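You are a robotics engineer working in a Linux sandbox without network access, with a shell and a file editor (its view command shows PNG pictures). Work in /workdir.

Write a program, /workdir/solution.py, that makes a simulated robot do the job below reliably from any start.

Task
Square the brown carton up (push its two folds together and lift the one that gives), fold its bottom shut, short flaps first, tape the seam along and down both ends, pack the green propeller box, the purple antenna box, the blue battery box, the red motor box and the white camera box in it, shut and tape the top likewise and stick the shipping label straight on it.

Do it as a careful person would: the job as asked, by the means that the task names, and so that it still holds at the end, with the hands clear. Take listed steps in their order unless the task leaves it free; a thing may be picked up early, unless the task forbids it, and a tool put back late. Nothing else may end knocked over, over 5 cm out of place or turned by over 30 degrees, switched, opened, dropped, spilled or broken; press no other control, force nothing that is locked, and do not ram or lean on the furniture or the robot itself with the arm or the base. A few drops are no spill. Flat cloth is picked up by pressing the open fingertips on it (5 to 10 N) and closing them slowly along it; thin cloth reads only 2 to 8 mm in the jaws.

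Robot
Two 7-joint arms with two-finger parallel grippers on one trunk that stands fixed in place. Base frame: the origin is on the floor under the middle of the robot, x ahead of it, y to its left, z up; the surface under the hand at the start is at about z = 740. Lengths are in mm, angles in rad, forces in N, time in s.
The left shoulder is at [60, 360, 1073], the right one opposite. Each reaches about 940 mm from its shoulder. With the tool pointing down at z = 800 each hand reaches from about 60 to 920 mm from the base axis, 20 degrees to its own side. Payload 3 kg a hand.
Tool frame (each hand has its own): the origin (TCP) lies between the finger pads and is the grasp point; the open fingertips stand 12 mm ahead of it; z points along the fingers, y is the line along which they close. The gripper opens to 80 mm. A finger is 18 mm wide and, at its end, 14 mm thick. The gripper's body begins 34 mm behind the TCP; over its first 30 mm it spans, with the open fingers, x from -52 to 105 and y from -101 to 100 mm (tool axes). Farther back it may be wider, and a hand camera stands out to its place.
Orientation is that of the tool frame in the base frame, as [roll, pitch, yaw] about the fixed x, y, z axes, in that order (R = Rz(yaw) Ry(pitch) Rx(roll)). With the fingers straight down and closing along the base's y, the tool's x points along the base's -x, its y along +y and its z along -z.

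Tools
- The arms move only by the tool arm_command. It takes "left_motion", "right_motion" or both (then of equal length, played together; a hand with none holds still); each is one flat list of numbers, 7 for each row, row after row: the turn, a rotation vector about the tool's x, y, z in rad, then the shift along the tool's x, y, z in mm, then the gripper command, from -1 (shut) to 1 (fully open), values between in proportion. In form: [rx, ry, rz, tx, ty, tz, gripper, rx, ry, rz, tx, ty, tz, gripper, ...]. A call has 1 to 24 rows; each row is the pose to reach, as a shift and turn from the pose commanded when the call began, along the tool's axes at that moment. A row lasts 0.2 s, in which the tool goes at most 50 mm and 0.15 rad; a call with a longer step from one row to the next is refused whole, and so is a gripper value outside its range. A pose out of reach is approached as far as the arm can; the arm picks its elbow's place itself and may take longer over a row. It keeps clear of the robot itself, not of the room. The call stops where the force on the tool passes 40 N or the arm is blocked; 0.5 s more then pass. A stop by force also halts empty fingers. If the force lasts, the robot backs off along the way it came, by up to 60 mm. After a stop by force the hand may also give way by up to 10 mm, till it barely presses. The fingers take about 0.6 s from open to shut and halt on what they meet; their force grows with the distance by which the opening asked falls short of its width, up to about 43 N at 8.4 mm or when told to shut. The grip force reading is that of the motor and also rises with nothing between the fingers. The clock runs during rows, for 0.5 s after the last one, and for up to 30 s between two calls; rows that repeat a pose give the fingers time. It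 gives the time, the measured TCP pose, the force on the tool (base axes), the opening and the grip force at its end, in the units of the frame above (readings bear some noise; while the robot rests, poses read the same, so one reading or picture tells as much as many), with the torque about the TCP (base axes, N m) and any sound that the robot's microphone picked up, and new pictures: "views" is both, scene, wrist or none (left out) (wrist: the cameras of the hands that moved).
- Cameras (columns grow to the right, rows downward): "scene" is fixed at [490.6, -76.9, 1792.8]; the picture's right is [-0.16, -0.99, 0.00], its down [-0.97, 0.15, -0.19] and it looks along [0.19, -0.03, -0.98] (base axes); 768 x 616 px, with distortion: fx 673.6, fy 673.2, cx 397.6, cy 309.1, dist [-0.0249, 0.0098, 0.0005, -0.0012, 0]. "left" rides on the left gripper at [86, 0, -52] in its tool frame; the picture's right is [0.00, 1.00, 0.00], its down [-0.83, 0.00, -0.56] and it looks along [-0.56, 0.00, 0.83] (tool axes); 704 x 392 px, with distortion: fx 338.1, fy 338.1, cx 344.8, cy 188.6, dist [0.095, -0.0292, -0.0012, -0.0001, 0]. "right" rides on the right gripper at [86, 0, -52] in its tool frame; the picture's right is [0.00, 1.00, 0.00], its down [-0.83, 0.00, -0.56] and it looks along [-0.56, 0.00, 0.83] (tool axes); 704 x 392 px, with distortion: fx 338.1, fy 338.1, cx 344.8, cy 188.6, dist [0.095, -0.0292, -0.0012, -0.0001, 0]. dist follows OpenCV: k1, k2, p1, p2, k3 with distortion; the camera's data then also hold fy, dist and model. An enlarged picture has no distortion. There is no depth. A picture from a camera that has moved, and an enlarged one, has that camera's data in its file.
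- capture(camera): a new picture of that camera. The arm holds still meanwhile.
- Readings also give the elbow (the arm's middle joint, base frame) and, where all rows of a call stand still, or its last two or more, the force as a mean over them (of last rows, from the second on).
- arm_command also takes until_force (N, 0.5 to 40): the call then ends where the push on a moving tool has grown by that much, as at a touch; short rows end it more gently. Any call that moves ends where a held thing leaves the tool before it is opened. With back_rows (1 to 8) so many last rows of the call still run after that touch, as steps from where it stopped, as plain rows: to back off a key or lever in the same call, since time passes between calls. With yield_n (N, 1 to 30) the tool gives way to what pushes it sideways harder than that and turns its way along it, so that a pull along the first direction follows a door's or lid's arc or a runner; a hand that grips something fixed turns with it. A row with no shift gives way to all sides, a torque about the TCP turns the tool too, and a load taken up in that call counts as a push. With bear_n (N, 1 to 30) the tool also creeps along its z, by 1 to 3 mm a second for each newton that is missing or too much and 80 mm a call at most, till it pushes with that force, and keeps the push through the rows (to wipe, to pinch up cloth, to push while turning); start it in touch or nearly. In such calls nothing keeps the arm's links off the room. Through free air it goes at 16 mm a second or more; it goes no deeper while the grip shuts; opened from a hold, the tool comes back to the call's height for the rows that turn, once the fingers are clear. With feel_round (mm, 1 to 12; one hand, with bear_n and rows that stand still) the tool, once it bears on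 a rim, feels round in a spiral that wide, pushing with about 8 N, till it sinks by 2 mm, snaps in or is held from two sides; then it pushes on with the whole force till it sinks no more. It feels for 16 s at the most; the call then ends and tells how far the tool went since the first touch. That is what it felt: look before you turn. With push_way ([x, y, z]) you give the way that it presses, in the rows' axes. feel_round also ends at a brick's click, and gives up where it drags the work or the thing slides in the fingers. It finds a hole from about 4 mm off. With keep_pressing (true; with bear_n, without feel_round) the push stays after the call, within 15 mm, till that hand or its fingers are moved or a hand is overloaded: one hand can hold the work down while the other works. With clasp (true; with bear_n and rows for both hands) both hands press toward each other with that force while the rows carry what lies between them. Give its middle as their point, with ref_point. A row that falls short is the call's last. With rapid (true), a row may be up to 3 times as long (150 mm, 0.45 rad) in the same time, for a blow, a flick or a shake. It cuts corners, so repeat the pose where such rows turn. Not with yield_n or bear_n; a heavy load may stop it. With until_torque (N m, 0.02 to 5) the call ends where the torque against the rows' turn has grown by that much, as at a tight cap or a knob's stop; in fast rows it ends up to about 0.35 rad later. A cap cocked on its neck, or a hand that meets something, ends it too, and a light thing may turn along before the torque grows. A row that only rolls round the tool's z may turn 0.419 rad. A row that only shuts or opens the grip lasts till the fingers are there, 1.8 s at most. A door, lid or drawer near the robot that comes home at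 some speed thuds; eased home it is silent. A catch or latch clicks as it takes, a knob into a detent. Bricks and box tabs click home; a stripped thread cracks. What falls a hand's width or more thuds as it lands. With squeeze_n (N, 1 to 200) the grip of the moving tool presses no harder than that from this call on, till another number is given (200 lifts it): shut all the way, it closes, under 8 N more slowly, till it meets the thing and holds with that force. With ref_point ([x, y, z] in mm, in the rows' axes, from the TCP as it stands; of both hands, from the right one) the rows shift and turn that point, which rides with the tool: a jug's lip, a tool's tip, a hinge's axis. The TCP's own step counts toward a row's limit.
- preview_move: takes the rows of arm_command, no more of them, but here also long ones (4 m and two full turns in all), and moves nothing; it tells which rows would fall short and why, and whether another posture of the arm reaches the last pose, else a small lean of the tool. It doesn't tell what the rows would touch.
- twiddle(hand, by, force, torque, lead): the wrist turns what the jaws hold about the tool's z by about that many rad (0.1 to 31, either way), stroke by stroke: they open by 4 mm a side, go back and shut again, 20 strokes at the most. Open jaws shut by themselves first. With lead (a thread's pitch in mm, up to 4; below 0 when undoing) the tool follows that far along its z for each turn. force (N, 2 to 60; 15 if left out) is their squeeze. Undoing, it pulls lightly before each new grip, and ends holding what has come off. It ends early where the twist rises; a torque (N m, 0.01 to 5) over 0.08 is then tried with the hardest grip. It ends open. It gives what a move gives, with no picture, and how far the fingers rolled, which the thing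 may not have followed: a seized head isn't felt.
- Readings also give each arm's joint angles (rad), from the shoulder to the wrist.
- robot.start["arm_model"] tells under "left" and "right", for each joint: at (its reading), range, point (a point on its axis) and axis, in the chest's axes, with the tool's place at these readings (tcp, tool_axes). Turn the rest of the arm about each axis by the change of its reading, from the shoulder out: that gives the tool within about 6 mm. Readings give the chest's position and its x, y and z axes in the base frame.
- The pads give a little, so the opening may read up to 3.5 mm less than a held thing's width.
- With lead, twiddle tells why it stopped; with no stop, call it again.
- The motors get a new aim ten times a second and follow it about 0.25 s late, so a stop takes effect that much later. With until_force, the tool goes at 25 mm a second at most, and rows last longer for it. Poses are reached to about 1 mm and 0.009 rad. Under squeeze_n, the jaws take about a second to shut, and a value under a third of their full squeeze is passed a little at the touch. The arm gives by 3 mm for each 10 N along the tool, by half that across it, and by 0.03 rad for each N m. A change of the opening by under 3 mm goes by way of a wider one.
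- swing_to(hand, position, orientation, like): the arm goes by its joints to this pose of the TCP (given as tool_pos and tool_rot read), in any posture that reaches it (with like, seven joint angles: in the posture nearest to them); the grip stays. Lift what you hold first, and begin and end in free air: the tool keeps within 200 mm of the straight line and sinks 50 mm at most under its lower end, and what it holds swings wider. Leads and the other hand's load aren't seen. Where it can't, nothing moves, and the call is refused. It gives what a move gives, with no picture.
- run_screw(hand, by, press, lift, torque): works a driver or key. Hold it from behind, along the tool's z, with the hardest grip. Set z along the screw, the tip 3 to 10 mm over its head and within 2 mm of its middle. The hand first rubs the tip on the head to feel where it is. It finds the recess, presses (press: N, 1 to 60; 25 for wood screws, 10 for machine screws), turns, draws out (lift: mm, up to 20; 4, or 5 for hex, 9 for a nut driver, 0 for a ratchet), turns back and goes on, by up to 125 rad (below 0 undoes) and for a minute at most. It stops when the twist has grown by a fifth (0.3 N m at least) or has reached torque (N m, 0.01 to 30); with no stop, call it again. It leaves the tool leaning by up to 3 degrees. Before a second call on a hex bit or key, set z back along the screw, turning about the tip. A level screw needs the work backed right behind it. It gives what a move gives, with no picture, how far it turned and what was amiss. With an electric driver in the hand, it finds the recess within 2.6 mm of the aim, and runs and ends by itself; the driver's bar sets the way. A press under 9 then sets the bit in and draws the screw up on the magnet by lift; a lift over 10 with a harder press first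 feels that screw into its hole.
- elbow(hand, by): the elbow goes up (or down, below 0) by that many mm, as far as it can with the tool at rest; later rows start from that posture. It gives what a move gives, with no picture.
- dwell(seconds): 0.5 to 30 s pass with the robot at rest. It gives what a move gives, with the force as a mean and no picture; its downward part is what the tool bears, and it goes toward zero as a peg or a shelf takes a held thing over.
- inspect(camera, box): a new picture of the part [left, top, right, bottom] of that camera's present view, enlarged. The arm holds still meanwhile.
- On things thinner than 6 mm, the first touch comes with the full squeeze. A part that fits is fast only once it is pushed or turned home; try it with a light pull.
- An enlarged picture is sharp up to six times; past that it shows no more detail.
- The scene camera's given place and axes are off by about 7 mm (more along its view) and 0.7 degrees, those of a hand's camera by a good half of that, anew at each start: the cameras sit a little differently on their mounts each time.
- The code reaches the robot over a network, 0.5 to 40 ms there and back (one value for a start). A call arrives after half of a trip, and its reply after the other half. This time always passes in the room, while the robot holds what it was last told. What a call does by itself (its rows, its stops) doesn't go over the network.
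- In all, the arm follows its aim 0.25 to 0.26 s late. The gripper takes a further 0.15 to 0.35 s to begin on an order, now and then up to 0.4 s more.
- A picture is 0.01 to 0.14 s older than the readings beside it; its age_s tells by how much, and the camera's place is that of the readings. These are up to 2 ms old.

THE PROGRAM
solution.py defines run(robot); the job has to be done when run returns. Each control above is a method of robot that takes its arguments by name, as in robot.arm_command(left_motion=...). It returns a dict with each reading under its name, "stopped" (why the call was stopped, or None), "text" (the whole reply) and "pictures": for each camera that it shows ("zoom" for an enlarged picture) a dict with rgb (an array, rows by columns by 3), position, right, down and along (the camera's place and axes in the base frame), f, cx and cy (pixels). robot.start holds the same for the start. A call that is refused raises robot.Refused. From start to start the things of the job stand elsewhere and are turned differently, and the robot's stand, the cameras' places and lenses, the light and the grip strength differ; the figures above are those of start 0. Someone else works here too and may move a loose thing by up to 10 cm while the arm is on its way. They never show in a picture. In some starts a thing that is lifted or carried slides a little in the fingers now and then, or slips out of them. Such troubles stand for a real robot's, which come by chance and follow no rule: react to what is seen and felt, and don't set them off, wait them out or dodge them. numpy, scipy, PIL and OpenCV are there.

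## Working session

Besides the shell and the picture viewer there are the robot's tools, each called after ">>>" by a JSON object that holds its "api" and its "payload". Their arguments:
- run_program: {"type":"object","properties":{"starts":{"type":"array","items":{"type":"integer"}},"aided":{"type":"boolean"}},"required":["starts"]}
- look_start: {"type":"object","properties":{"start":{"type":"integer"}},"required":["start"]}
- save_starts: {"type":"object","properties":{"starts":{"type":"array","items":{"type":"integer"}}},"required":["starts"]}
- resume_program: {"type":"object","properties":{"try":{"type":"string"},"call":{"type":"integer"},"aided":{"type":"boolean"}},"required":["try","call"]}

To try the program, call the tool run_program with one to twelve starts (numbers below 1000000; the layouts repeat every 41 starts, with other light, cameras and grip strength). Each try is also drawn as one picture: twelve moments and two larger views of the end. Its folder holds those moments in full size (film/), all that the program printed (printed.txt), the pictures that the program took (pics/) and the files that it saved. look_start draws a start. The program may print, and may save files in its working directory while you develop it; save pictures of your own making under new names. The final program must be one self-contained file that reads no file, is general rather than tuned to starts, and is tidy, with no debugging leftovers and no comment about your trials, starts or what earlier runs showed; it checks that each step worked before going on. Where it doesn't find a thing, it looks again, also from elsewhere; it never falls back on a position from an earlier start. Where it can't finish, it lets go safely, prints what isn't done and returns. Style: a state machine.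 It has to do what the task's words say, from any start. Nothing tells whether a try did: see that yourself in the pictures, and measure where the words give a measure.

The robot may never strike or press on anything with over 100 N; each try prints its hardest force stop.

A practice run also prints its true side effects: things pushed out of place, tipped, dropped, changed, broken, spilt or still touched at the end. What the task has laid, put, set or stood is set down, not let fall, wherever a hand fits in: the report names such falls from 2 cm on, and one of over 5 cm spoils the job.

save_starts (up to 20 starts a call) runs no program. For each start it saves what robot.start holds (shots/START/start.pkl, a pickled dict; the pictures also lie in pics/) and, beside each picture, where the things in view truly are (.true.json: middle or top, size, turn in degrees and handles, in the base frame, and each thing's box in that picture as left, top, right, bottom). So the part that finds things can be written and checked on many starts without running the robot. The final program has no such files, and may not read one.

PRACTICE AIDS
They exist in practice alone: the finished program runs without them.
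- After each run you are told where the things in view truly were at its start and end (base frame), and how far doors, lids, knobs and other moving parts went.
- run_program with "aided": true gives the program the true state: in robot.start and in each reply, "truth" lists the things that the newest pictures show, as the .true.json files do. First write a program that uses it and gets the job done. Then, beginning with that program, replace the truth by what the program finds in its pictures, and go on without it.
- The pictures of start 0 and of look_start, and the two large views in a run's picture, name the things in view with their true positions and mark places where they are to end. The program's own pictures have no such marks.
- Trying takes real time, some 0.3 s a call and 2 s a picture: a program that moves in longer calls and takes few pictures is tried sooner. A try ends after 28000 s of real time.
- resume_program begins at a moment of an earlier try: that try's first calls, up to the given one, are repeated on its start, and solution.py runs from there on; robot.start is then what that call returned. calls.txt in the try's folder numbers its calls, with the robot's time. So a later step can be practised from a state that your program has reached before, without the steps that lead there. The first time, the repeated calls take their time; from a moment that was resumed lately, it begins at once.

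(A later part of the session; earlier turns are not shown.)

```bash
cd /workdir; sed -n 345,700p src/70_job.py
```

```text
        return 'assess'

    def assess(self):
        """See how the carton lies, and go on from there."""
        spot, place = self.table.spot, self.carton.place
        if 'square the carton' in self.todo:
            flat = place if self.carton.attitude == 'flat' else place.moved(0, -46)
            guesses = [Carton('flat', flat)] + [Carton('lying', flat.moved(0, 46), skew=skew) for skew in (-8, -25, -34)]
        elif 'tape the bottom' in self.todo:
            guesses = [Carton('lying', self.squaring_place.moved(0, 46), skew=-8), Carton('inverted', spot.moved(turn=90))]
        else:
            guesses = [Carton('inverted', place, SHUT), Carton('upright', spot)]
        self.locate_carton(others=guesses)
        attitude = self.carton.attitude
        if attitude != 'flat':
            self.finished('square the carton')
        if attitude == 'inverted':
            return 'fold_shorts' if 'tape the bottom' in self.todo else 'flip'
        return {'flat': 'clear', 'lying': 'stand', 'upright': 'spread'}[attitude]

    def stand(self):
        """Stand the carton on the spot, bottom up and crosswise."""
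        lying, spot = self.carton, self.table.spot
        middle = TABLE + CARD / 2 + HALF_SHORT * np.cos(np.radians(lying.skew))
        start = lying.place.moved(0, STAND_OFFSET * np.tan(np.radians(lying.skew)))
        self.carry(clasp_pose, HALF_LONG + CARD / 2, (start, middle + STAND_OFFSET, -45),
                   (spot.moved(STAND_OFFSET), MIDDLE['inverted'] - 1, 45), TABLE + 190)
        self.carton = Carton('inverted', spot.moved(turn=90), skew=3)
        return 'assess'

    def fold_shorts(self):
        attitude = self.carton.attitude
        least, rest = {'inverted': (84, 90), 'upright': (44, 52)}[attitude]
        for _ in range(3):
            place = self.carton.place
            self.travel(**{hand: short_flap_path(hand, attitude)[0].within(place) for hand in HANDS})
            self.arms.both(lambda hand: short_flap_path(hand, attitude)[1:2], place)
            self.arms.both(lambda hand: short_flap_path(hand, attitude)[2:], place, step=10)
            self.carton = self.carton._replace(flaps=(rest, rest, *self.carton.flaps[2:]))
            self.locate_carton()
            if min(self.carton.flaps[:2]) > least:
                break
        return 'turn' if attitude == 'inverted' else 'fold_longs'

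    def turn(self):
        """Turn the inverted carton lengthwise by one of its long flaps."""
        here, spot = self.carton.place, self.table.spot
        if here.gap(spot) < 15 and abs(here.yaw - spot.yaw) < 6:
            return 'fold_longs'
        wall = rot(Z, -self.carton.skew) @ [0, -HALF_SHORT, MIDDLE['inverted'] + LONG_HINGE]
        grasp = Pose(wall + rot(X, -self.carton.flaps[2]) @ Z * 63, DOWN, 50)
        self.travel(left=REST['left'], right=grasp.within(here).back(60))
        self.pick_up('right', grasp.within(here), CARD, 200)
        del self.loads['right']
        held = grasp.opened(0)
        self.arms.go('right', *(held.shifted(6 * Z).within(here.toward(spot, share)) for share in np.linspace(0, 1, 19)),
                     held.within(spot), loaded=True)
        self.arms.grip('right', 40)
        self.carton = self.carton._replace(place=spot)
        self.locate_carton()
        return 'turn'

    def fold_longs(self):
        """Bend the long flaps flat; the left hand then holds both down while the right one leaves."""
        arms = self.arms
        if self.visits['fold_longs', self.todo[0]] > 1 or self.todo[0].startswith('tape'):
            self.locate_carton(others=[self.carton._replace(flaps=AJAR)])
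        attitude, place, flaps, _ = self.carton
        paths = {hand: [pose.within(place) for pose in closing_path(hand, attitude, angle)]
                 for hand, angle in zip(HANDS, flaps[:1:-1])}

        def close(*hands):
            self.travel(**{hand: paths[hand][0] for hand in hands})
            arms.move({hand: paths[hand][1:2] for hand in hands})
            arms.move({hand: paths[hand][2:3] for hand in hands}, step=15)
            if arms.move({hand: paths[hand][3:] for hand in hands}, step=15, loaded=True, until_force=22):
                raise Trouble('the long flaps do not go down')

        if attitude == 'upright' and min(flaps[2:]) < -25:
            hold = [pose.within(place) for pose in holding_path()]
            self.travel(left=hold[0], right=paths['right'][0])
            arms.go('left', hold[1])
            arms.go('left', *hold[2:], step=8)
            close('right')
            arms.go('left', hold[0].shifted(place.axes @ [0, 100, 30]), loaded=True)
            close('left')
        else:
            close(*HANDS)
        arms.go('left', *(long_flap_pose('left', attitude, *stage).within(place)
                          for stage in ((70, 45), (45, 45), (20, 45), (0, 45, 15), (0, 130, 60))), loaded=True)
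        self.carton = self.carton._replace(flaps=(90, 90, 90, 50))
        place = self.glance(self.pictures_from(left=self.watch_pose('left', True)))
        self.travel(left=catching_pose(attitude, 0, 110, 70).within(place))
        arms.go('left', catching_pose(attitude, 0, 10, 50).within(place))
        arms.go('left', catching_pose(attitude, 0, 10).within(place))
        arms.go('left', *(catching_pose(attitude, angle).within(place) for angle in range(0, 91, 10)), step=8, loaded=True)
        arms.go('right', *(long_flap_pose('right', attitude, *stage).within(place)
                           for stage in ((70, 45), (45, 45), (20, 45), (0, 45, 15), (0, 130, 90))), loaded=True)
        arms.go('left', straddle_pose(attitude).within(place), step=3, turn=3, loaded=True)
        if not 4 < arms.force('left')[2] < 30:
            raise Trouble('the left hand does not hold the flaps down')
        self.carton = self.carton._replace(flaps=SHUT)
        self.finished(f'shut the {FACE[attitude]}')
        return 'take_gun'

    def take_gun(self):
        table, (attitude, place, _, _) = self.table, self.carton
        if table.lies['gun'] != READY or table.room_at_gun(place) < -25:
            raise Trouble('the gun cannot be taken as it lies')
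        grasp = self.reach_for('gun', 'right', gun_grasp().within(table.places['gun']), np.array([0, -60, 120]))
        if grasp is None:
            return 'take_gun'
        self.gun_way = table.choose_gun_way(grasp, place, attitude, self.carton_blocks())
        self.pick_up('right', grasp, 22, 200)
        self.arms.go('right', *self.gun_way, step=30, loaded=True)
        return 'tape'

    def tape(self):
        """Roll the tape up the far end, along the seam and down the near end, and cut it."""
        arms, (attitude, place, _, _) = self.arms, self.carton
        lengthwise = place.axes[:, 0]

        def roller(x, up, lean, y=0.0):
            return gun_pose(x, top_of(attitude) + up, lean, y).within(place)

        def roll(stages, way, force, give, depth):
            """Go through some stages, as deep along a way as gives a force or as the grip bears. Gives that depth."""
            for stage in stages:
                opening = arms.opening('right')
                for _ in range(8):
                    arms.go('right', *[roller(*stage).shifted(way * depth)] * 3, step=8, turn=3.5, loaded=True)
                    push = (weight - arms.force('right')) @ way
                    if arms.opening('right') > 27:
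                        raise Trouble('the gun is caught')
                    if arms.opening('right') > opening + .55:
                        break
                    depth += np.clip((force - push) * give, -2.5, 2.5)
                    if push > min(force - 1, 4.6):
                        break
                else:
                    raise Trouble('the roller does not meet the carton')
            return depth

        arms.go('right', drawn_in('right', roller(70, 70, 0, -150)), roller(FAR_WALL + 20, 35, FAR_LEAN),
                roller(FAR_WALL + 20, -10, FAR_LEAN), roller(FAR_WALL + 16, -WALL_TAPE, FAR_LEAN))
        arms.go('right', *[roller(FAR_WALL + 10, -WALL_TAPE, FAR_LEAN)] * 4)
        weight = arms.force('right')
        slip = 3 - roll([(FAR_WALL, -WALL_TAPE, FAR_LEAN)], -lengthwise, 3.3, 1, 1)
        roll([(FAR_WALL, up, FAR_LEAN) for up in (-WALL_TAPE, -30, -11)], -lengthwise, 6, 1.2, 5.5 - slip)
        arms.go('right', *(roller(x + slip, up, lean) for x, up, lean in (
            (FAR_WALL - 3, 0, FAR_LEAN), (FAR_WALL, 12, FAR_LEAN), (112, 24, -7), (99, 24, 0))), step=6, loaded=True)
        if not arms.touch('right', roller(99 + slip, 0, 0), 5):
            raise Trouble('the roller does not meet the carton')
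        top = (roller(0, ROLLER_RADIUS, 0).point - arms.pose('right').point)[2] + 1
        before_left_hand = place.local(arms.pose('left').point)[0] + 100
        top = roll([(x, ROLLER_RADIUS, 0) for x in np.linspace(99 + slip, before_left_hand, 4)], -Z, 9, .4, top)

        held = arms.pose('left').opened(None)
        arms.go('left', held.shifted(30 * Z), held.shifted(place.axes @ [-20, 120, 60]),
                *(steady_pose(attitude, *stage).within(place) for stage in ((50, 60), (20,))))
        arms.go('left', steady_pose(attitude, 10).within(place))
        arms.go('left', steady_pose(attitude, -9).within(place), step=5, loaded=True)

        for x, lean, force in ((-25, -14, 8), (-50, -28, 7), (-76, -40, 6), (-102, -50, 6)):
            top = roll([(x + slip, ROLLER_RADIUS, lean)], -Z, force, .5, top)
        arms.go('right', *(roller(x + slip, ROLLER_RADIUS - top - down, lean)
                           for x, down, lean in ((-108, 0, -50), (-117, -1, -52), (-131, 0, -60), (-131, 19, NEAR_LEAN))), step=5, loaded=True)
        wall = roll([(-FAR_WALL, up, NEAR_LEAN) for up in (-11, -29, -WALL_TAPE)], lengthwise, 5.6, .6, slip - 1)
        for depth in (-4, 6):
            arms.go('right', roller(wall + depth - FAR_WALL, -WALL_TAPE, CUTTING_LEAN), turn=3, loaded=True, until_force=8)
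            if 'snap' in arms.reply['text']:
                break
        arms.go('right', roller(-FAR_WALL - 30, -WALL_TAPE, CUTTING_LEAN), step=6, loaded=True)
        return 'put_gun'

    def put_gun(self):
        attitude, place = self.carton[:2]
        aside = gun_pose(-FAR_WALL - 25, top_of(attitude) - WALL_TAPE, -20, -135).within(place)
        self.arms.go('right', aside, *self.gun_way[::-1], step=30)
        self.set_down('right', from_afar=False)
        self.arms.go('left', *(steady_pose(attitude, *stage).within(place) for stage in ((20,), (100, 100))), loaded=True)
        return 'check_tape'

    def fetch_gun(self):
        """After trouble with the gun, see where it lies and bring it home."""
        table, step = self.table, self.todo[0]
        taped = self.visits['put_gun', step]
        onward = 'check_tape' if taped else 'fold_longs'
        if self.visits['fetch_gun', step] == PATIENCE['fetch_gun']:
            print('The gun is not back in its place.')
            return onward
        self.locate_carton(others=[] if taped else [self.carton._replace(flaps=AJAR)])
        self.rest('left')
        self.find('gun', 'right')
        here, home = table.places['gun'], table.gun_home
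        if table.lies['gun'] == READY and here.gap(home) < 30 and abs(wrap(here.yaw - home.yaw)) < 15:
            return onward
        self.make(table.gun_move(self.carton_blocks()))
        return 'fetch_gun'

    def check_tape(self):
        attitude, place = self.carton[:2]
        top = top_of(attitude)
        views = self.pictures_from(**{hand: gaze(place(70 * SIDE[hand], 0, top - 20),
                                                 downward(place.yaw - 90 * SIDE[hand] - 45, -25), 290) for hand in HANDS})
        self.locate_carton(views)
        covers = []
        for hand, view in zip(HANDS, views):
            seam = np.array([(x * SIDE[hand], 0, top) for x in range(0, 96, 5)], float)
            end = np.array([(108.6 * SIDE[hand], 0, top - down) for down in range(15, 46, 3)], float)
            covers += [tape_cover(view, self.carton.place, points) for points in (seam, end)]
        if min(covers) < .5 and self.visits['put_gun', self.todo[0]] < 2:
            return 'fold_longs'
        if min(covers) < .5:
            print(f'The tape on the {FACE[attitude]} may have a gap.')
        self.finished(f'tape the {FACE[attitude]}')
        return 'flip' if attitude == 'inverted' else 'peel'

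    def flip(self):
        """Turn the carton over, its taped bottom down."""
        self.carry(flip_pose, HALF_SHORT + CARD / 2, (self.carton.place, MIDDLE['inverted'] - FLIP_OFFSET, -180),
                   (self.table.spot, MIDDLE['upright'] + FLIP_OFFSET, 0), TABLE + 185)
        self.carton = Carton('upright', self.table.spot)
        return 'assess'

    def spread(self):
        place = self.carton.place
        self.travel(**{hand: spreading_path(hand)[0].within(place) for hand in HANDS})
        self.arms.both(lambda hand: spreading_path(hand)[1:2], place)
        self.arms.both(lambda hand: spreading_path(hand)[2:3], place)
        self.arms.both(lambda hand: spreading_path(hand)[3:], place, step=15, loaded=True)
        self.carton = self.carton._replace(flaps=SPREAD)
        self.locate_carton()
        return 'pack' if max(self.carton.flaps[2:]) < -55 or self.visits['spread', self.todo[0]] > 2 else 'spread'

    def pack(self):
        """See what is in the carton, and put the next box in."""
        arms, table = self.arms, self.table
        above = gaze(self.carton.place(z=TABLE + 20), downward(self.carton.place.yaw, 22), 330)
        views = self.pictures_from(left=above, right=self.watch_pose('right', True))
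        self.locate_carton(views)
        self.carton = self.carton._replace(flaps=SPREAD)
        for name in table.loose_boxes():
            area = area_inside(views[0], name, self.carton.place)
            if area - self.look_alike.setdefault(name, area) < .35 * np.prod(BOXES[name][:2]):
                break
            self.finished(f'pack the {name} box')
            del table.places[name]
        else:
            return 'fold_shorts'
        grasp = table.packing_grasp(name, table.places[name], self.carton.place)
        if not grasp:
            self.make(table.rearrangement([name], functools.partial(table.packing_grasp, carton=self.carton.place),
                                          self.carton_blocks()))
            return 'pack'
        pose = self.reach_for(name, 'left', grasp, -70 * grasp.axes[:, 2])
        if pose is None:
            return 'pack'
        width = pose.opening - 24
        self.pick_up('left', pose, width, 25)
        arms.go('left', pose.shifted(60 * Z).opened(None), step=20, loaded=True)
        _, x, y = PACKING[name]
        inside = Pose(np.array([x, y, TABLE + 72]), downward(0 if x > 0 else -180))
        self.travel(left=inside.within(self.carton.place).raised(TABLE + 250))
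        inside = inside.within(self.glance([self.eyes.look(hand) for hand in HANDS]))
        arms.go('left', inside.shifted(110 * Z))
        arms.go('left', inside, until_force=4, step=5)
        if arms.pose('left').point[2] > inside.point[2] + 16:
            raise Trouble(f'the {name} box does not go down into the carton')
        if arms.opening('left') > width / 2:
            self.look_alike[name] = 0
        del self.loads['left']
        arms.grip('left', width + 5)
        arms.go('left', inside.shifted(170 * Z), step=25, loaded=True)
        return 'pack'

    def peel(self):
        """Pinch the label's free end and draw it off the feeder."""
        arms = self.arms
        self.rest('right')
        pose = label_pinch_pose().within(self.table.places['feeder'])
        pose = self.reach_for('feeder', 'left', pose, 50 * Z - 50 * pose.axes[:, 2])
        if pose is None:
            return 'peel'
        feeder = self.table.places['feeder']
        arms.go('left', pose.back(45))
        arms.go('left', pose.back(30))
        if arms.go('left', pose.shifted(2 * Z), step=5, loaded=True, until_force=8):
            raise Trouble('something is in the way of the fingers')
        arms.go('left', *(pose.shifted(up * Z).opened(opening) for up, opening in PINCH), squeeze_n=200, loaded=True)
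        arms.go('left', *(pose.shifted(feeder.axes @ [x, 0, up]).opened(0) for x, up in ((5, 35), (-5, 70), (-20, 120))),
                step=6, loaded=True)
        left_behind = feeder.all(circle(20, 0, LABEL_HEIGHT, 20))
        if self.eyes.look('left').colour_at('white', left_behind).mean() > .5:
            raise Trouble('the label is still on the feeder')
        return 'stick'

    def stick(self):
        """Lay the label on, far end first; the right hand holds it there while the left one lets go."""
        arms = self.arms
        self.travel(left=label_laying_pose(0, 150).within(self.carton.place), right=self.watch_pose('right', True))
        place = self.glance([self.eyes.look(hand) for hand in HANDS])
        arms.go('left', label_laying_pose(0, 95).within(place))
        arms.go('left', *(label_laying_pose(*stage).within(place)
                          for stage in ((0, 69), (-10, 58), (-19, 44), (-26, 30), (-30, 21), (-32, 15))), step=5)
        press = fingertip([42, 18, top_of('upright')], sideways('right', 51), 4, -9).within(place)
        arms.go('right', press.shifted(place.axes @ [0, -80, 60]), press.shifted(15 * Z))
        arms.go('right', press.shifted(8 * Z))
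        arms.go('right', press.shifted(-4 * Z), step=3, loaded=True)
        arms.go('left', *[label_laying_pose(-32, 17, 10).within(place)] * 4,
                label_laying_pose(-65, 20).within(place), step=3, loaded=True)
        leaving = label_laying_pose(-80, 120).within(place)
        arms.go('left', leaving, leaving.shifted([50, 200, 50]), loaded=True)
        arms.go('right', press.shifted(15 * Z), press.shifted(place.axes @ [0, -150, 100]), loaded=True)
        return 'rub'

    def rub(self):
        """Press the label on all along, and see that it lies straight."""
        top = top_of('upright')
        views = self.locate_carton()
        place = self.carton.place
        label = find_large(label_shape(top), views, place.moved(0, 38), 40, np.arange(-20, 21, 4))
        if label.colour < .3:
            self.arms.grip('left', 0)
            return 'stick'
        dabs = [fingertip([x, 0, top], DOWN, 20).within(label.place) for x in (38, 19, 0, -19, -38)]
        self.travel(left=dabs[0].shifted(40 * Z), right=self.watch_pose('right', True))
        for dab in dabs:
            self.arms.go('left', dab.shifted(10 * Z))
            self.arms.go('left', *[dab.shifted(-4 * Z)] * 3, dab.shifted(10 * Z), step=4, loaded=True)
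        views = self.locate_carton()
        label = find_near(label_shape(top), views, label.place)
        if sure(label) and abs(wrap(label.place.yaw - self.carton.place.yaw, 180)) < 6:
            self.finished('stick the label')
        return None


def run(robot):
    Job(robot).run()
```

```bash
cd /workdir; cat dev/cl.sh dev/tr.sh dev/lg.sh; cat dev/wrap.py; ls runs/078_start13
```

```text
#!/bin/bash
# compact log
grep -v "^     " runs/$1/log.txt | sed -E 's/ q\[[^]]*\]//g; s/, /,/g; s/  +/ /g; s/>travel:[0-9]+//g; s/>look:[0-9]+>capture:[0-9]+//; s/; the commanded.*//' | grep -v "fold_longs:\|>roll:" | cut -c1-${2:-200}
#!/bin/bash
# tr.sh run [before] [after] [max troubles]: the calls before each trouble
grep -v '^     \|^  File\|^Traceback\|^    ' runs/$1/log.txt | grep -B${2:-5} -A${3:-0} -m${4:-3} '^TROUBLE' | sed -E 's/, /,/g; s/ t([0-9]+) +/ t\1 /; s/>travel:[0-9]+>travel:[0-9]+/>tr/; s/; the commanded.*//; s/hand OOR: row[^(]*//g; s/>look:[0-9]+>capture:[0-9]+//; s/hardest press of base,trunk or arm so far/HP/' | { [ -n "$Q" ] && cat || sed -E 's/ q\[[^]]*\]//g'; } | cut -c1-${W:-230}
#!/bin/bash
# lg.sh run from to : compact call lines
awk -v a=$2 -v b=$3 '{ if ($1 ~ /^[0-9]+$/) n=$1; if (n>=a && n<=b) print }' runs/$1/log.txt | sed -E 's/ q\[[^]]*\]//g; s/, /,/g; s/  +/ /g' | cut -c1-${4:-220}


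# ======== development logging (not part of the final program)
import re as _re, json as _json, time as _time, hashlib as _hl, traceback as _tb, sys as _sys
from numpy import array, float32, float64
_LOG = open('log.txt', 'w')
def _log(*a): print(*a, file=_LOG, flush=True)
def _r(v, n=1): return np.round(np.array(v, float), n).tolist()
class _Robot:
    def __init__(s, robot):
        s._r, s.start, s.Refused, s.n, s.t, s.truth = robot, robot.start, robot.Refused, FIRST_CALL, 0, {}
    def __getattr__(s, name):
        def call(**kw):
            r = getattr(s._r, name)(**kw); s.n += 1; s.t = r.get('time', s.t)
            f = _sys._getframe(1); st = []
            while f and f.f_code.co_name != 'run':
                st.append('%s:%d' % (f.f_code.co_name, f.f_lineno)); f = f.f_back
            st = [x for x in st[::-1] if not x.startswith(('move:', 'go:', '_', '<', 'wrapped'))]
            t = '%d t%.0f %s %s' % (s.n, s.t, name if name != 'arm_command' else '', '>'.join(st))
            if name == 'capture':
                tr = r.get('truth') or []
                s.truth.update({x['name'].replace('brown carton', 'c'): x for x in tr})
                open('truth.jsonl', 'a').write(_json.dumps([s.n, kw['camera'], tr, s.job_state()]) + '\n')
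                t += ' ' + kw['camera']
            else:
                for h in HANDS:
                    if h + '_motion' in kw or kw.get('hand') == h:
                        t += ' | %s %s F%s o%.1f q%s' % (h[0].upper(), _r(r[h + '_tool_pos']), _r(r[h + '_contact_force']), r[h + '_opening'], _r(r[h + '_joint angles'], 2))
                    elif np.linalg.norm(r[h + '_contact_force']) > 3.5: t += ' | (%s F%s)' % (h[0], _r(r[h + '_contact_force'], 0))
                odd = [l for l in r['text'].split('\n') if l.strip() and not _re.match(r'(time|left_|right_|chest|truth|stopped|\w+ joints allow|stops so far)', l)]
                if odd: t += ' TEXT ' + ' // '.join(odd).replace('out of reach, approached as far as the arm can', 'OOR')[:330]
                if r.get('stopped'): t += ' STOP ' + r['stopped'][:110]
                if r.get('sound'): t += ' SOUND ' + str(r['sound'])
            _log(t)
            return r
        return call
    def job_state(s):
        j = s.job
        return {'mounts': {h: [m.tolist() for m in v] for h, v in j.eyes.mounts.items()}, 'wood': {h: v.tolist() for h, v in j.eyes.wood.items()},
                'carton': j.carton and [j.carton.attitude, list(j.carton.place), list(j.carton.flaps), j.carton.skew], 'open': {h: j.arms.opening(h) for h in HANDS}}
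def _true_carton(T):
    try:
        v = T['c']; out = 'true y%.0f t%s ' % (v['yaw'], v.get('tilt'))
        w = [np.array(T[k]['centre']) for k in ('c left wall', 'c right wall') if k in T]
        if len(w) == 2: out += 'mid%s ' % _r((w[0] + w[1])[:2] / 2)
        return out + ' '.join('%s=%g' % (''.join(x[0] for x in n.split()[1:]), v['now']) for n, v in sorted(T.items()) if 'now' in v and abs(v['now']) > 3)
    except KeyError: return ''
def _wrap(cls, name, after):
    old = getattr(cls, name)
    def wrapped(self, *a, **k):
        t0 = _time.process_time(); r = old(self, *a, **k); after(self, a, r, _time.process_time() - t0); return r
    setattr(cls, name, wrapped)
def _fc(j, a, r, t):
    _log('     fit', r[0].attitude, _r(r[0].place), _r(r[0].flaps, 0), 'skew %.1f ev %.2f rad %d cpu %.1f' % (r[0].skew, r[1], a[2], t)); j._ev = max(getattr(j, '_ev', 0), r[1])
_wrap(Job, 'fit_carton', _fc)
def _lc(j, a, r, t):
    c = j.carton; _log('   FIT', c.attitude[:3], _r(c.place), *([] if c.attitude == 'flat' else [[int(x) for x in c.flaps], 'sk%.0f' % c.skew]), 'ev %.2f cpu %.0f' % (j._ev, t), _true_carton(j.robot.truth)); j._ev = 0
_wrap(Job, 'locate_carton', _lc)
def _rec(j, a, r, t):
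    n = a[0]; tr = [v for k, v in j.robot.truth.items() if k.startswith({'gun': 'red tape', 'feeder': 'shipping', 'red': 'red motor'}.get(n, n))]
    p = j.table.places.get(n); e = [999]
    if r and tr: e = [*(p.xy - tr[0]['centre'][:2]), wrap(p.yaw - tr[0]['yaw'], 90)]
    _log('     rec' if max(np.abs(e)) < 4 else '   REC', n, r, _r(p or []), *([j.table.lies[n].roll] if n == 'gun' else []), 'err', _r(e), 'cpu %.1f' % t, 'true', tr and (tr[0]['centre'], tr[0]['yaw'] + 90 * (n != 'gun'), tr[0].get('tilt')))
_wrap(Job, 'recognise', _rec)
_wrap(Table, 'rearrangement', lambda j, a, r, t: _log('   MOVE', r.name, r.hand, r.way, _r(r.start.point), _r(r.place), 'cpu %.1f' % t))
_wrap(Table, 'gun_move', lambda j, a, r, t: _log('   MOVE', r.name, j.lies['gun'], r.way, _r(r.start.point), _r(r.place), 'cpu %.1f' % t))
_wrap(Table, 'choose_squaring_place', lambda j, a, r, t: _log('   PLAN edge', j.edge, 'spot', _r(j.spot), 'sq', _r(r), {k: _r(j.places[k], 0) for k in ('board', 'shirts')}))
_wrap(Eyes, 'trim', lambda j, a, r, t: _log('     MOUNT', a[0], _r(np.degrees(Rotation.from_matrix(j.mounts[a[0]][0]).as_rotvec()), 2), _r(j.mounts[a[0]][1])))
_wrap(Eyes, 'mount', lambda j, a, r, t: _log('     MOUNT0' if r else '   MOUNT0', a[0], r, _r(np.degrees(Rotation.from_matrix(j.mounts[a[0]][0]).as_rotvec()), 2), _r(j.mounts[a[0]][1])))
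def _wrapf(name, fmt):
    old = globals()[name]
    def wrapped(*a, **k):
        r = old(*a, **k); s = fmt(a, r)
        if s: _log('    ' if name == 'sure' else '  ', name, s)
        return r
    globals()[name] = wrapped
_wrapf('sure', lambda a, r: a[0] and '%s e%.2f c%.2f s%.2f' % (_r(a[0].place), a[0].edges, a[0].colour, a[0].seen))
_wrapf('tape_cover', lambda a, r: '%.2f' % r)
_wrapf('area_inside', lambda a, r: r and '%s %d' % (a[1], r))
def _snapshot(j):
    with np.printoptions(threshold=10 ** 9, precision=6, linewidth=10 ** 9):
        return repr({'job': {k: getattr(j, k) for k in ('carton', 'squaring_place', 'route', 'loads', 'clasping', 'todo', 'look_alike', 'gun_way')}, 'eyes': {'mounts': j.eyes.mounts, 'wood': j.eyes.wood},
                     'table': {k: getattr(j.table, k) for k in ('edge', 'lies', 'places', 'spot', 'gun_home')}, 'arms': {'aim': j.arms.aim}})
class _Stop(BaseException): pass
def _state(name):
    old = getattr(Job, name)
    def wrapped(j):
        if name == STOP_AT[0]:
            STOP_AT[1] -= 1
        open('states.jsonl', 'a').write(_json.dumps([j.robot.n, name, _snapshot(j)]) + '\n')
        if name == STOP_AT[0] and STOP_AT[1] <= 0: raise _Stop
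        _log('STATE', name, 'call', j.robot.n, 't %.0f' % j.robot.t)
        try: return old(j)
        except Exception as e:
            _log('TROUBLE', name, repr(e)); _TR.append(1)
            if len(_TR) > MAX_TROUBLE: print('dev stop:', name, e, 'call', j.robot.n); _log(_tb.format_exc()); raise _Stop
            raise
    setattr(Job, name, wrapped)
_TR = []
for _n in [n for n in vars(Job)][list(vars(Job)).index('survey'):]:
    if callable(vars(Job)[_n]) and not _n.startswith('_'): _state(_n)
def run(robot):
    global SAVED, FIRST_CALL
    if SAVED:
        SAVED = min(SAVED, key=lambda x: abs(x[3] - robot.start['time'])); FIRST_CALL = SAVED[0]
        for h in HANDS: robot.start.setdefault('pictures', {})[h] = robot.capture(camera=h)['pictures'][h]
        FIRST_CALL += 2
    r = _Robot(robot); j = r.job = Job(r)
    if SAVED:
        d = eval(SAVED[2])
        for k, o in (('job', j), ('eyes', j.eyes), ('table', j.table), ('arms', j.arms)): vars(o).update(d[k])
        j.table.lies.update(d['table'].get('sizes', {})); j.table.gun_home = j.table.gun_home or j.table.places['gun']
    try: j.run(*SAVED[1:2])
    except _Stop: pass
    except Exception: _log(_tb.format_exc()); print(_tb.format_exc()[-600:])
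    print('end t %.0f calls %d' % (r.t, r.n))
calls.txt
film
film.png
log.txt
pics
printed.txt
solution.py
states.jsonl
truth.jsonl
```

```bash
cd /workdir; bash dev/cl.sh 078_start13 170 | tail -40
```

```text
295 t590 let_go:1842 | L [501.1,479.8,1113.6] F[0.0,-0.3,0.2] o80.1
296 t591 let_go:1842 | R [499.0,-580.2,1111.0] F[0.6,0.0,0.1] o80.2
STATE fetch_gun call 296 t 591
297 t594 fetch_gun:2129>locate_carton:1690>pictures_from:1656 | L [556.2,31.7,1156.5] F[0.2,0.0,-0.4] o80.1 | R [554.8,-317.4,1154.0] F[0.3,0.2,-0.7] o80.2
298 t594 capture fetch_gun:2129>locate_carton:1690>pictures_from:1657 left
299 t594 capture fetch_gun:2129>locate_carton:1690>pictures_from:1657 right
 FIT inv [554.5,-141.9,26.5] [98,95,53,54] sk3 ev 0.59 cpu 2 true y-154 t90 mid[555.0,-142.5] bbf=53 bw=92.6 fbf=53.3 lbf=92.4 lw=87.4 rbf=93.7 rw=87.4
300 t599 fetch_gun:2130>rest:1744 | L [504.7,480.2,1106.1] F[-0.5,0.2,0.1] o80.1
301 t599 capture fetch_gun:2131>find:1723 right
 REC gun False [839.5,-295.8,-116.4] -90 err [999.0] cpu 1.1 true ([855.0,-311.0,767.0],-101.0,176)
302 t604 fetch_gun:2131>find:1726>pictures_from:1656 | R [718.3,-296.9,1102.8] F[0.4,0.4,0.2] o80.2
303 t604 capture fetch_gun:2131>find:1726>pictures_from:1657 right
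 MOVE gun Lie(height=27,slope=0,roll=180,tip=75,release=100) dragged [843.9,-328.2,809.4] [796.7,-446.3,-99.8] cpu 1.1
304 t610 fetch_gun:2135>make:1779>reach_for:1733 | R [842.5,-372.7,930.6] F[0.0,-0.4,-0.4] o3.4
305 t610 capture fetch_gun:2135>make:1779>reach_for:1734>find:1723 right
 REC gun False [854.1,-307.7,-99.8] 180 err [999.0] cpu 0.2 true ([855.0,-311.0,767.0],-101.0,176)
306 t612 fetch_gun:2135>make:1779>reach_for:1734>find:1726>pictures_from:1656>rise:1277 | R [789.8,-373.5,1112.7] F[0.8,-1.4,-0.4] o3.4
307 t615 fetch_gun:2135>make:1779>reach_for:1734>find:1726>pictures_from:1656 | R [735.1,-305.6,1095.3] F[-0.2,0.3,0.7] o80.0
308 t615 capture fetch_gun:2135>make:1779>reach_for:1734>find:1726>pictures_from:1657 right
STATE fetch_gun call 308 t 615
STATE fold_longs call 308 t 615
 FIT inv [554.4,-142.4,26.5] [96,92,53,53] sk3 ev 0.60 cpu 2 true y-154 t90 mid[555.0,-142.5] bbf=53 bw=92.6 fbf=53.3 lbf=92.4 lw=87.4 rbf=93.7 rw=87.4
STATE take_gun call 327 t 653
TROUBLE take_gun Trouble('the gun cannot be taken as it lies')
328 t653 let_go:1842>withdraw:1828 | (l F[-0.0,-0.0,12.0]) | R [717.5,-292.4,1071.6] F[0.5,-0.2,0.4] o6.2
329 t654 let_go:1842>withdraw:1828 | L [482.0,-180.3,960.1] F[-0.3,0.4,0.1] o79.6
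330 t656 let_go:1842>unload:1835>grip:1266 | R [717.7,-292.5,1071.2] F[-0.3,0.2,1.0] o11.5
331 t657 let_go:1842>unload:1835>grip:1266 | L [482.0,-180.2,960.1] F[-0.2,1.4,0.0] o79.6
332 t657 let_go:1842>rise:1277 | R [716.8,-292.0,1111.2] F[0.2,0.3,-0.7] o11.5
333 t662 let_go:1842 | R [503.1,-580.3,1107.5] F[0.2,-0.8,0.1] o80.3
334 t663 let_go:1842>rise:1277 | L [481.6,-179.1,1111.2] F[0.7,-1.3,-0.7] o79.6
335 t667 let_go:1842 | L [493.0,476.1,1109.6] F[0.8,0.4,0.0] o79.6
336 t669 let_go:1842 | R [500.6,-581.5,1109.7] F[0.4,0.0,-0.6] o80.3
337 t670 let_go:1842>withdraw:1828 | R [500.5,-582.5,1146.1] F[-0.6,0.8,0.0] o80.3
338 t670 let_go:1842>withdraw:1828 | L [497.7,480.0,1145.7] F[0.5,0.7,0.4] o79.6
339 t672 let_go:1842>unload:1835>grip:1266 | R [500.4,-582.4,1145.7] F[-0.3,0.3,0.9] o80.3
340 t673 let_go:1842>unload:1835>grip:1266 | L [497.5,480.0,1145.6] F[-0.2,0.9,-0.3] o79.6
341 t674 let_go:1842 | R [500.0,-578.8,1109.7] F[0.1,0.8,0.1] o80.3
342 t676 let_go:1842 | L [499.3,478.7,1109.8] F[0.1,0.4,-0.4] o79.6
343 t678 let_go:1842 | R [499.7,-580.3,1108.6] F[0.1,0.3,0.5] o80.3
```

```bash
cd /workdir; bash dev/cl.sh 078_start13 190 | grep -E "^(STATE|TROUBLE| MOVE| REC| PLAN)" | cut -c1-170 | head -70; cat runs/078_start13/printed.txt | head -30
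```

```text
STATE survey call 0 t 0
 PLAN edge 388.0 spot [550.0,-140.0,26.0] sq [500.0,-185.0,0.0] {'board': [942.0,-159.0,2.0],'shirts': [779.0,413.0,-1.0]}
STATE clear call 16 t 19
 MOVE purple left high [770.5,205.6,765.0] [558.0,285.0,180.0] cpu 2.2
STATE clear call 32 t 58
 MOVE red left high [602.0,17.0,773.0] [608.0,85.0,0.0] cpu 1.0
STATE clear call 48 t 82
STATE slide call 48 t 82
STATE slide call 64 t 109
STATE square call 68 t 112
STATE assess call 81 t 142
STATE stand call 85 t 145
STATE assess call 93 t 164
STATE fold_shorts call 98 t 175
STATE turn call 107 t 198
STATE turn call 118 t 218
STATE fold_longs call 118 t 218
STATE take_gun call 134 t 252
STATE tape call 142 t 268
TROUBLE tape Trouble('stopped in row 9 (right hand): the held thing left the tool
STATE fetch_gun call 152 t 288
 REC gun True [837.3,-295.3,-117.4] -90 err [85.3,163.7,-19.4] cpu 0.9 true ([752.0,-459.0,769.0],-8.0,0)
TROUBLE fetch_gun Trouble('found no way to get at the gun')
STATE fetch_gun call 164 t 312
 REC gun True [839.6,-295.1,-116.4] -90 err [87.6,163.9,-18.4] cpu 1.0 true ([752.0,-459.0,769.0],-8.0,0)
TROUBLE fetch_gun Trouble('found no way to get at the gun')
STATE fetch_gun call 176 t 336
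 REC gun False [839.6,-295.1,-116.4] -90 err [999.0] cpu 1.0 true ([752.0,-459.0,769.0],-8.0,0)
 MOVE gun Lie(height=27,slope=0,roll=180,tip=75,release=100) dragged [844.2,-328.6,809.4] [797.0,-446.6,-99.7] cpu 1.1
 REC gun False [854.4,-308.0,-99.7] 180 err [999.0] cpu 0.3 true ([855.0,-311.0,767.0],-101.0,176)
STATE fetch_gun call 188 t 360
 REC gun True [840.8,-295.6,-115.9] -90 err [-14.2,15.4,-14.9] cpu 1.0 true ([855.0,-311.0,767.0],-101.0,176)
TROUBLE fetch_gun Trouble('found no way to get at the gun')
STATE fetch_gun call 200 t 386
 REC gun False [840.8,-295.6,-115.9] -90 err [999.0] cpu 0.9 true ([855.0,-311.0,767.0],-101.0,176)
 MOVE gun Lie(height=27,slope=0,roll=180,tip=75,release=100) dragged [843.1,-329.1,809.4] [796.0,-447.2,-100.0] cpu 0.9
 REC gun False [853.4,-308.7,-100.0] 180 err [999.0] cpu 0.3 true ([855.0,-311.0,767.0],-101.0,176)
STATE fetch_gun call 212 t 411
 REC gun True [841.1,-295.3,-115.5] -90 err [-13.9,15.7,-14.5] cpu 0.9 true ([855.0,-311.0,767.0],-101.0,176)
TROUBLE fetch_gun Trouble('found no way to get at the gun')
STATE fetch_gun call 224 t 436
 REC gun False [841.1,-295.3,-115.5] -90 err [999.0] cpu 1.0 true ([855.0,-311.0,767.0],-101.0,176)
 REC gun True [855.2,-306.8,-100.0] 180 err [0.2,4.2,1.0] cpu 0.8 true ([855.0,-311.0,767.0],-101.0,176)
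 MOVE gun Lie(height=27,slope=0,roll=180,tip=75,release=100) dragged [844.9,-327.3,809.4] [797.8,-445.4,-100.0] cpu 1.1
 REC gun False [855.2,-306.8,-100.0] 180 err [999.0] cpu 0.3 true ([855.0,-311.0,767.0],-101.0,176)
STATE fetch_gun call 236 t 461
 REC gun True [839.5,-295.9,-116.0] -90 err [-15.5,15.1,-15.0] cpu 0.9 true ([855.0,-311.0,767.0],-101.0,176)
TROUBLE fetch_gun Trouble('found no way to get at the gun')
STATE fetch_gun call 248 t 486
 REC gun False [839.5,-295.9,-116.0] -90 err [999.0] cpu 1.0 true ([855.0,-311.0,767.0],-101.0,176)
 MOVE gun Lie(height=27,slope=0,roll=180,tip=75,release=100) dragged [843.6,-328.4,809.4] [796.5,-446.5,-100.0] cpu 1.0
 REC gun False [853.9,-307.9,-100.0] 180 err [999.0] cpu 0.3 true ([855.0,-311.0,767.0],-101.0,176)
STATE fetch_gun call 260 t 510
 REC gun False [854.2,-308.2,-100.0] 180 err [999.0] cpu 0.9 true ([855.0,-311.0,767.0],-101.0,176)
 MOVE gun Lie(height=27,slope=0,roll=180,tip=75,release=100) dragged [843.3,-329.0,809.4] [796.2,-447.1,-100.0] cpu 1.2
 REC gun False [853.6,-308.6,-100.0] 180 err [999.0] cpu 0.2 true ([855.0,-311.0,767.0],-101.0,176)
STATE fetch_gun call 272 t 537
 REC gun False [855.0,-308.0,-100.0] 180 err [999.0] cpu 1.2 true ([855.0,-311.0,767.0],-101.0,176)
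 MOVE gun Lie(height=27,slope=0,roll=180,tip=75,release=100) dragged [843.7,-328.4,809.4] [796.6,-446.5,-100.0] cpu 1.0
 REC gun False [854.1,-307.9,-100.0] 180 err [999.0] cpu 0.3 true ([855.0,-311.0,767.0],-101.0,176)
STATE fetch_gun call 284 t 565
 REC gun True [839.5,-295.8,-116.4] -90 err [-15.5,15.2,-15.4] cpu 0.9 true ([855.0,-311.0,767.0],-101.0,176)
TROUBLE fetch_gun Trouble('found no way to get at the gun')
STATE fetch_gun call 296 t 591
 REC gun False [839.5,-295.8,-116.4] -90 err [999.0] cpu 1.1 true ([855.0,-311.0,767.0],-101.0,176)
 MOVE gun Lie(height=27,slope=0,roll=180,tip=75,release=100) dragged [843.9,-328.2,809.4] [796.7,-446.3,-99.8] cpu 1.1
 REC gun False [854.1,-307.7,-99.8] 180 err [999.0] cpu 0.2 true ([855.0,-311.0,767.0],-101.0,176)
STATE fetch_gun call 308 t 615
STATE fold_longs call 308 t 615
STATE take_gun call 327 t 653
tape: stopped in row 9 (right hand): the held thing left the tool; the commanded pose is now the measured one
fetch_gun: found no way to get at the gun
fetch_gun: found no way to get at the gun
fetch_gun: found no way to get at the gun
fetch_gun: found no way to get at the gun
fetch_gun: found no way to get at the gun
fetch_gun: found no way to get at the gun
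The gun is not back in its place.
take_gun: the gun cannot be taken as it lies
Not done: tape the bottom, pack the green box, pack the purple box, pack the blue box, pack the red box, pack the white box, shut the top, tape the top, stick the label
end t 678 calls 343
```

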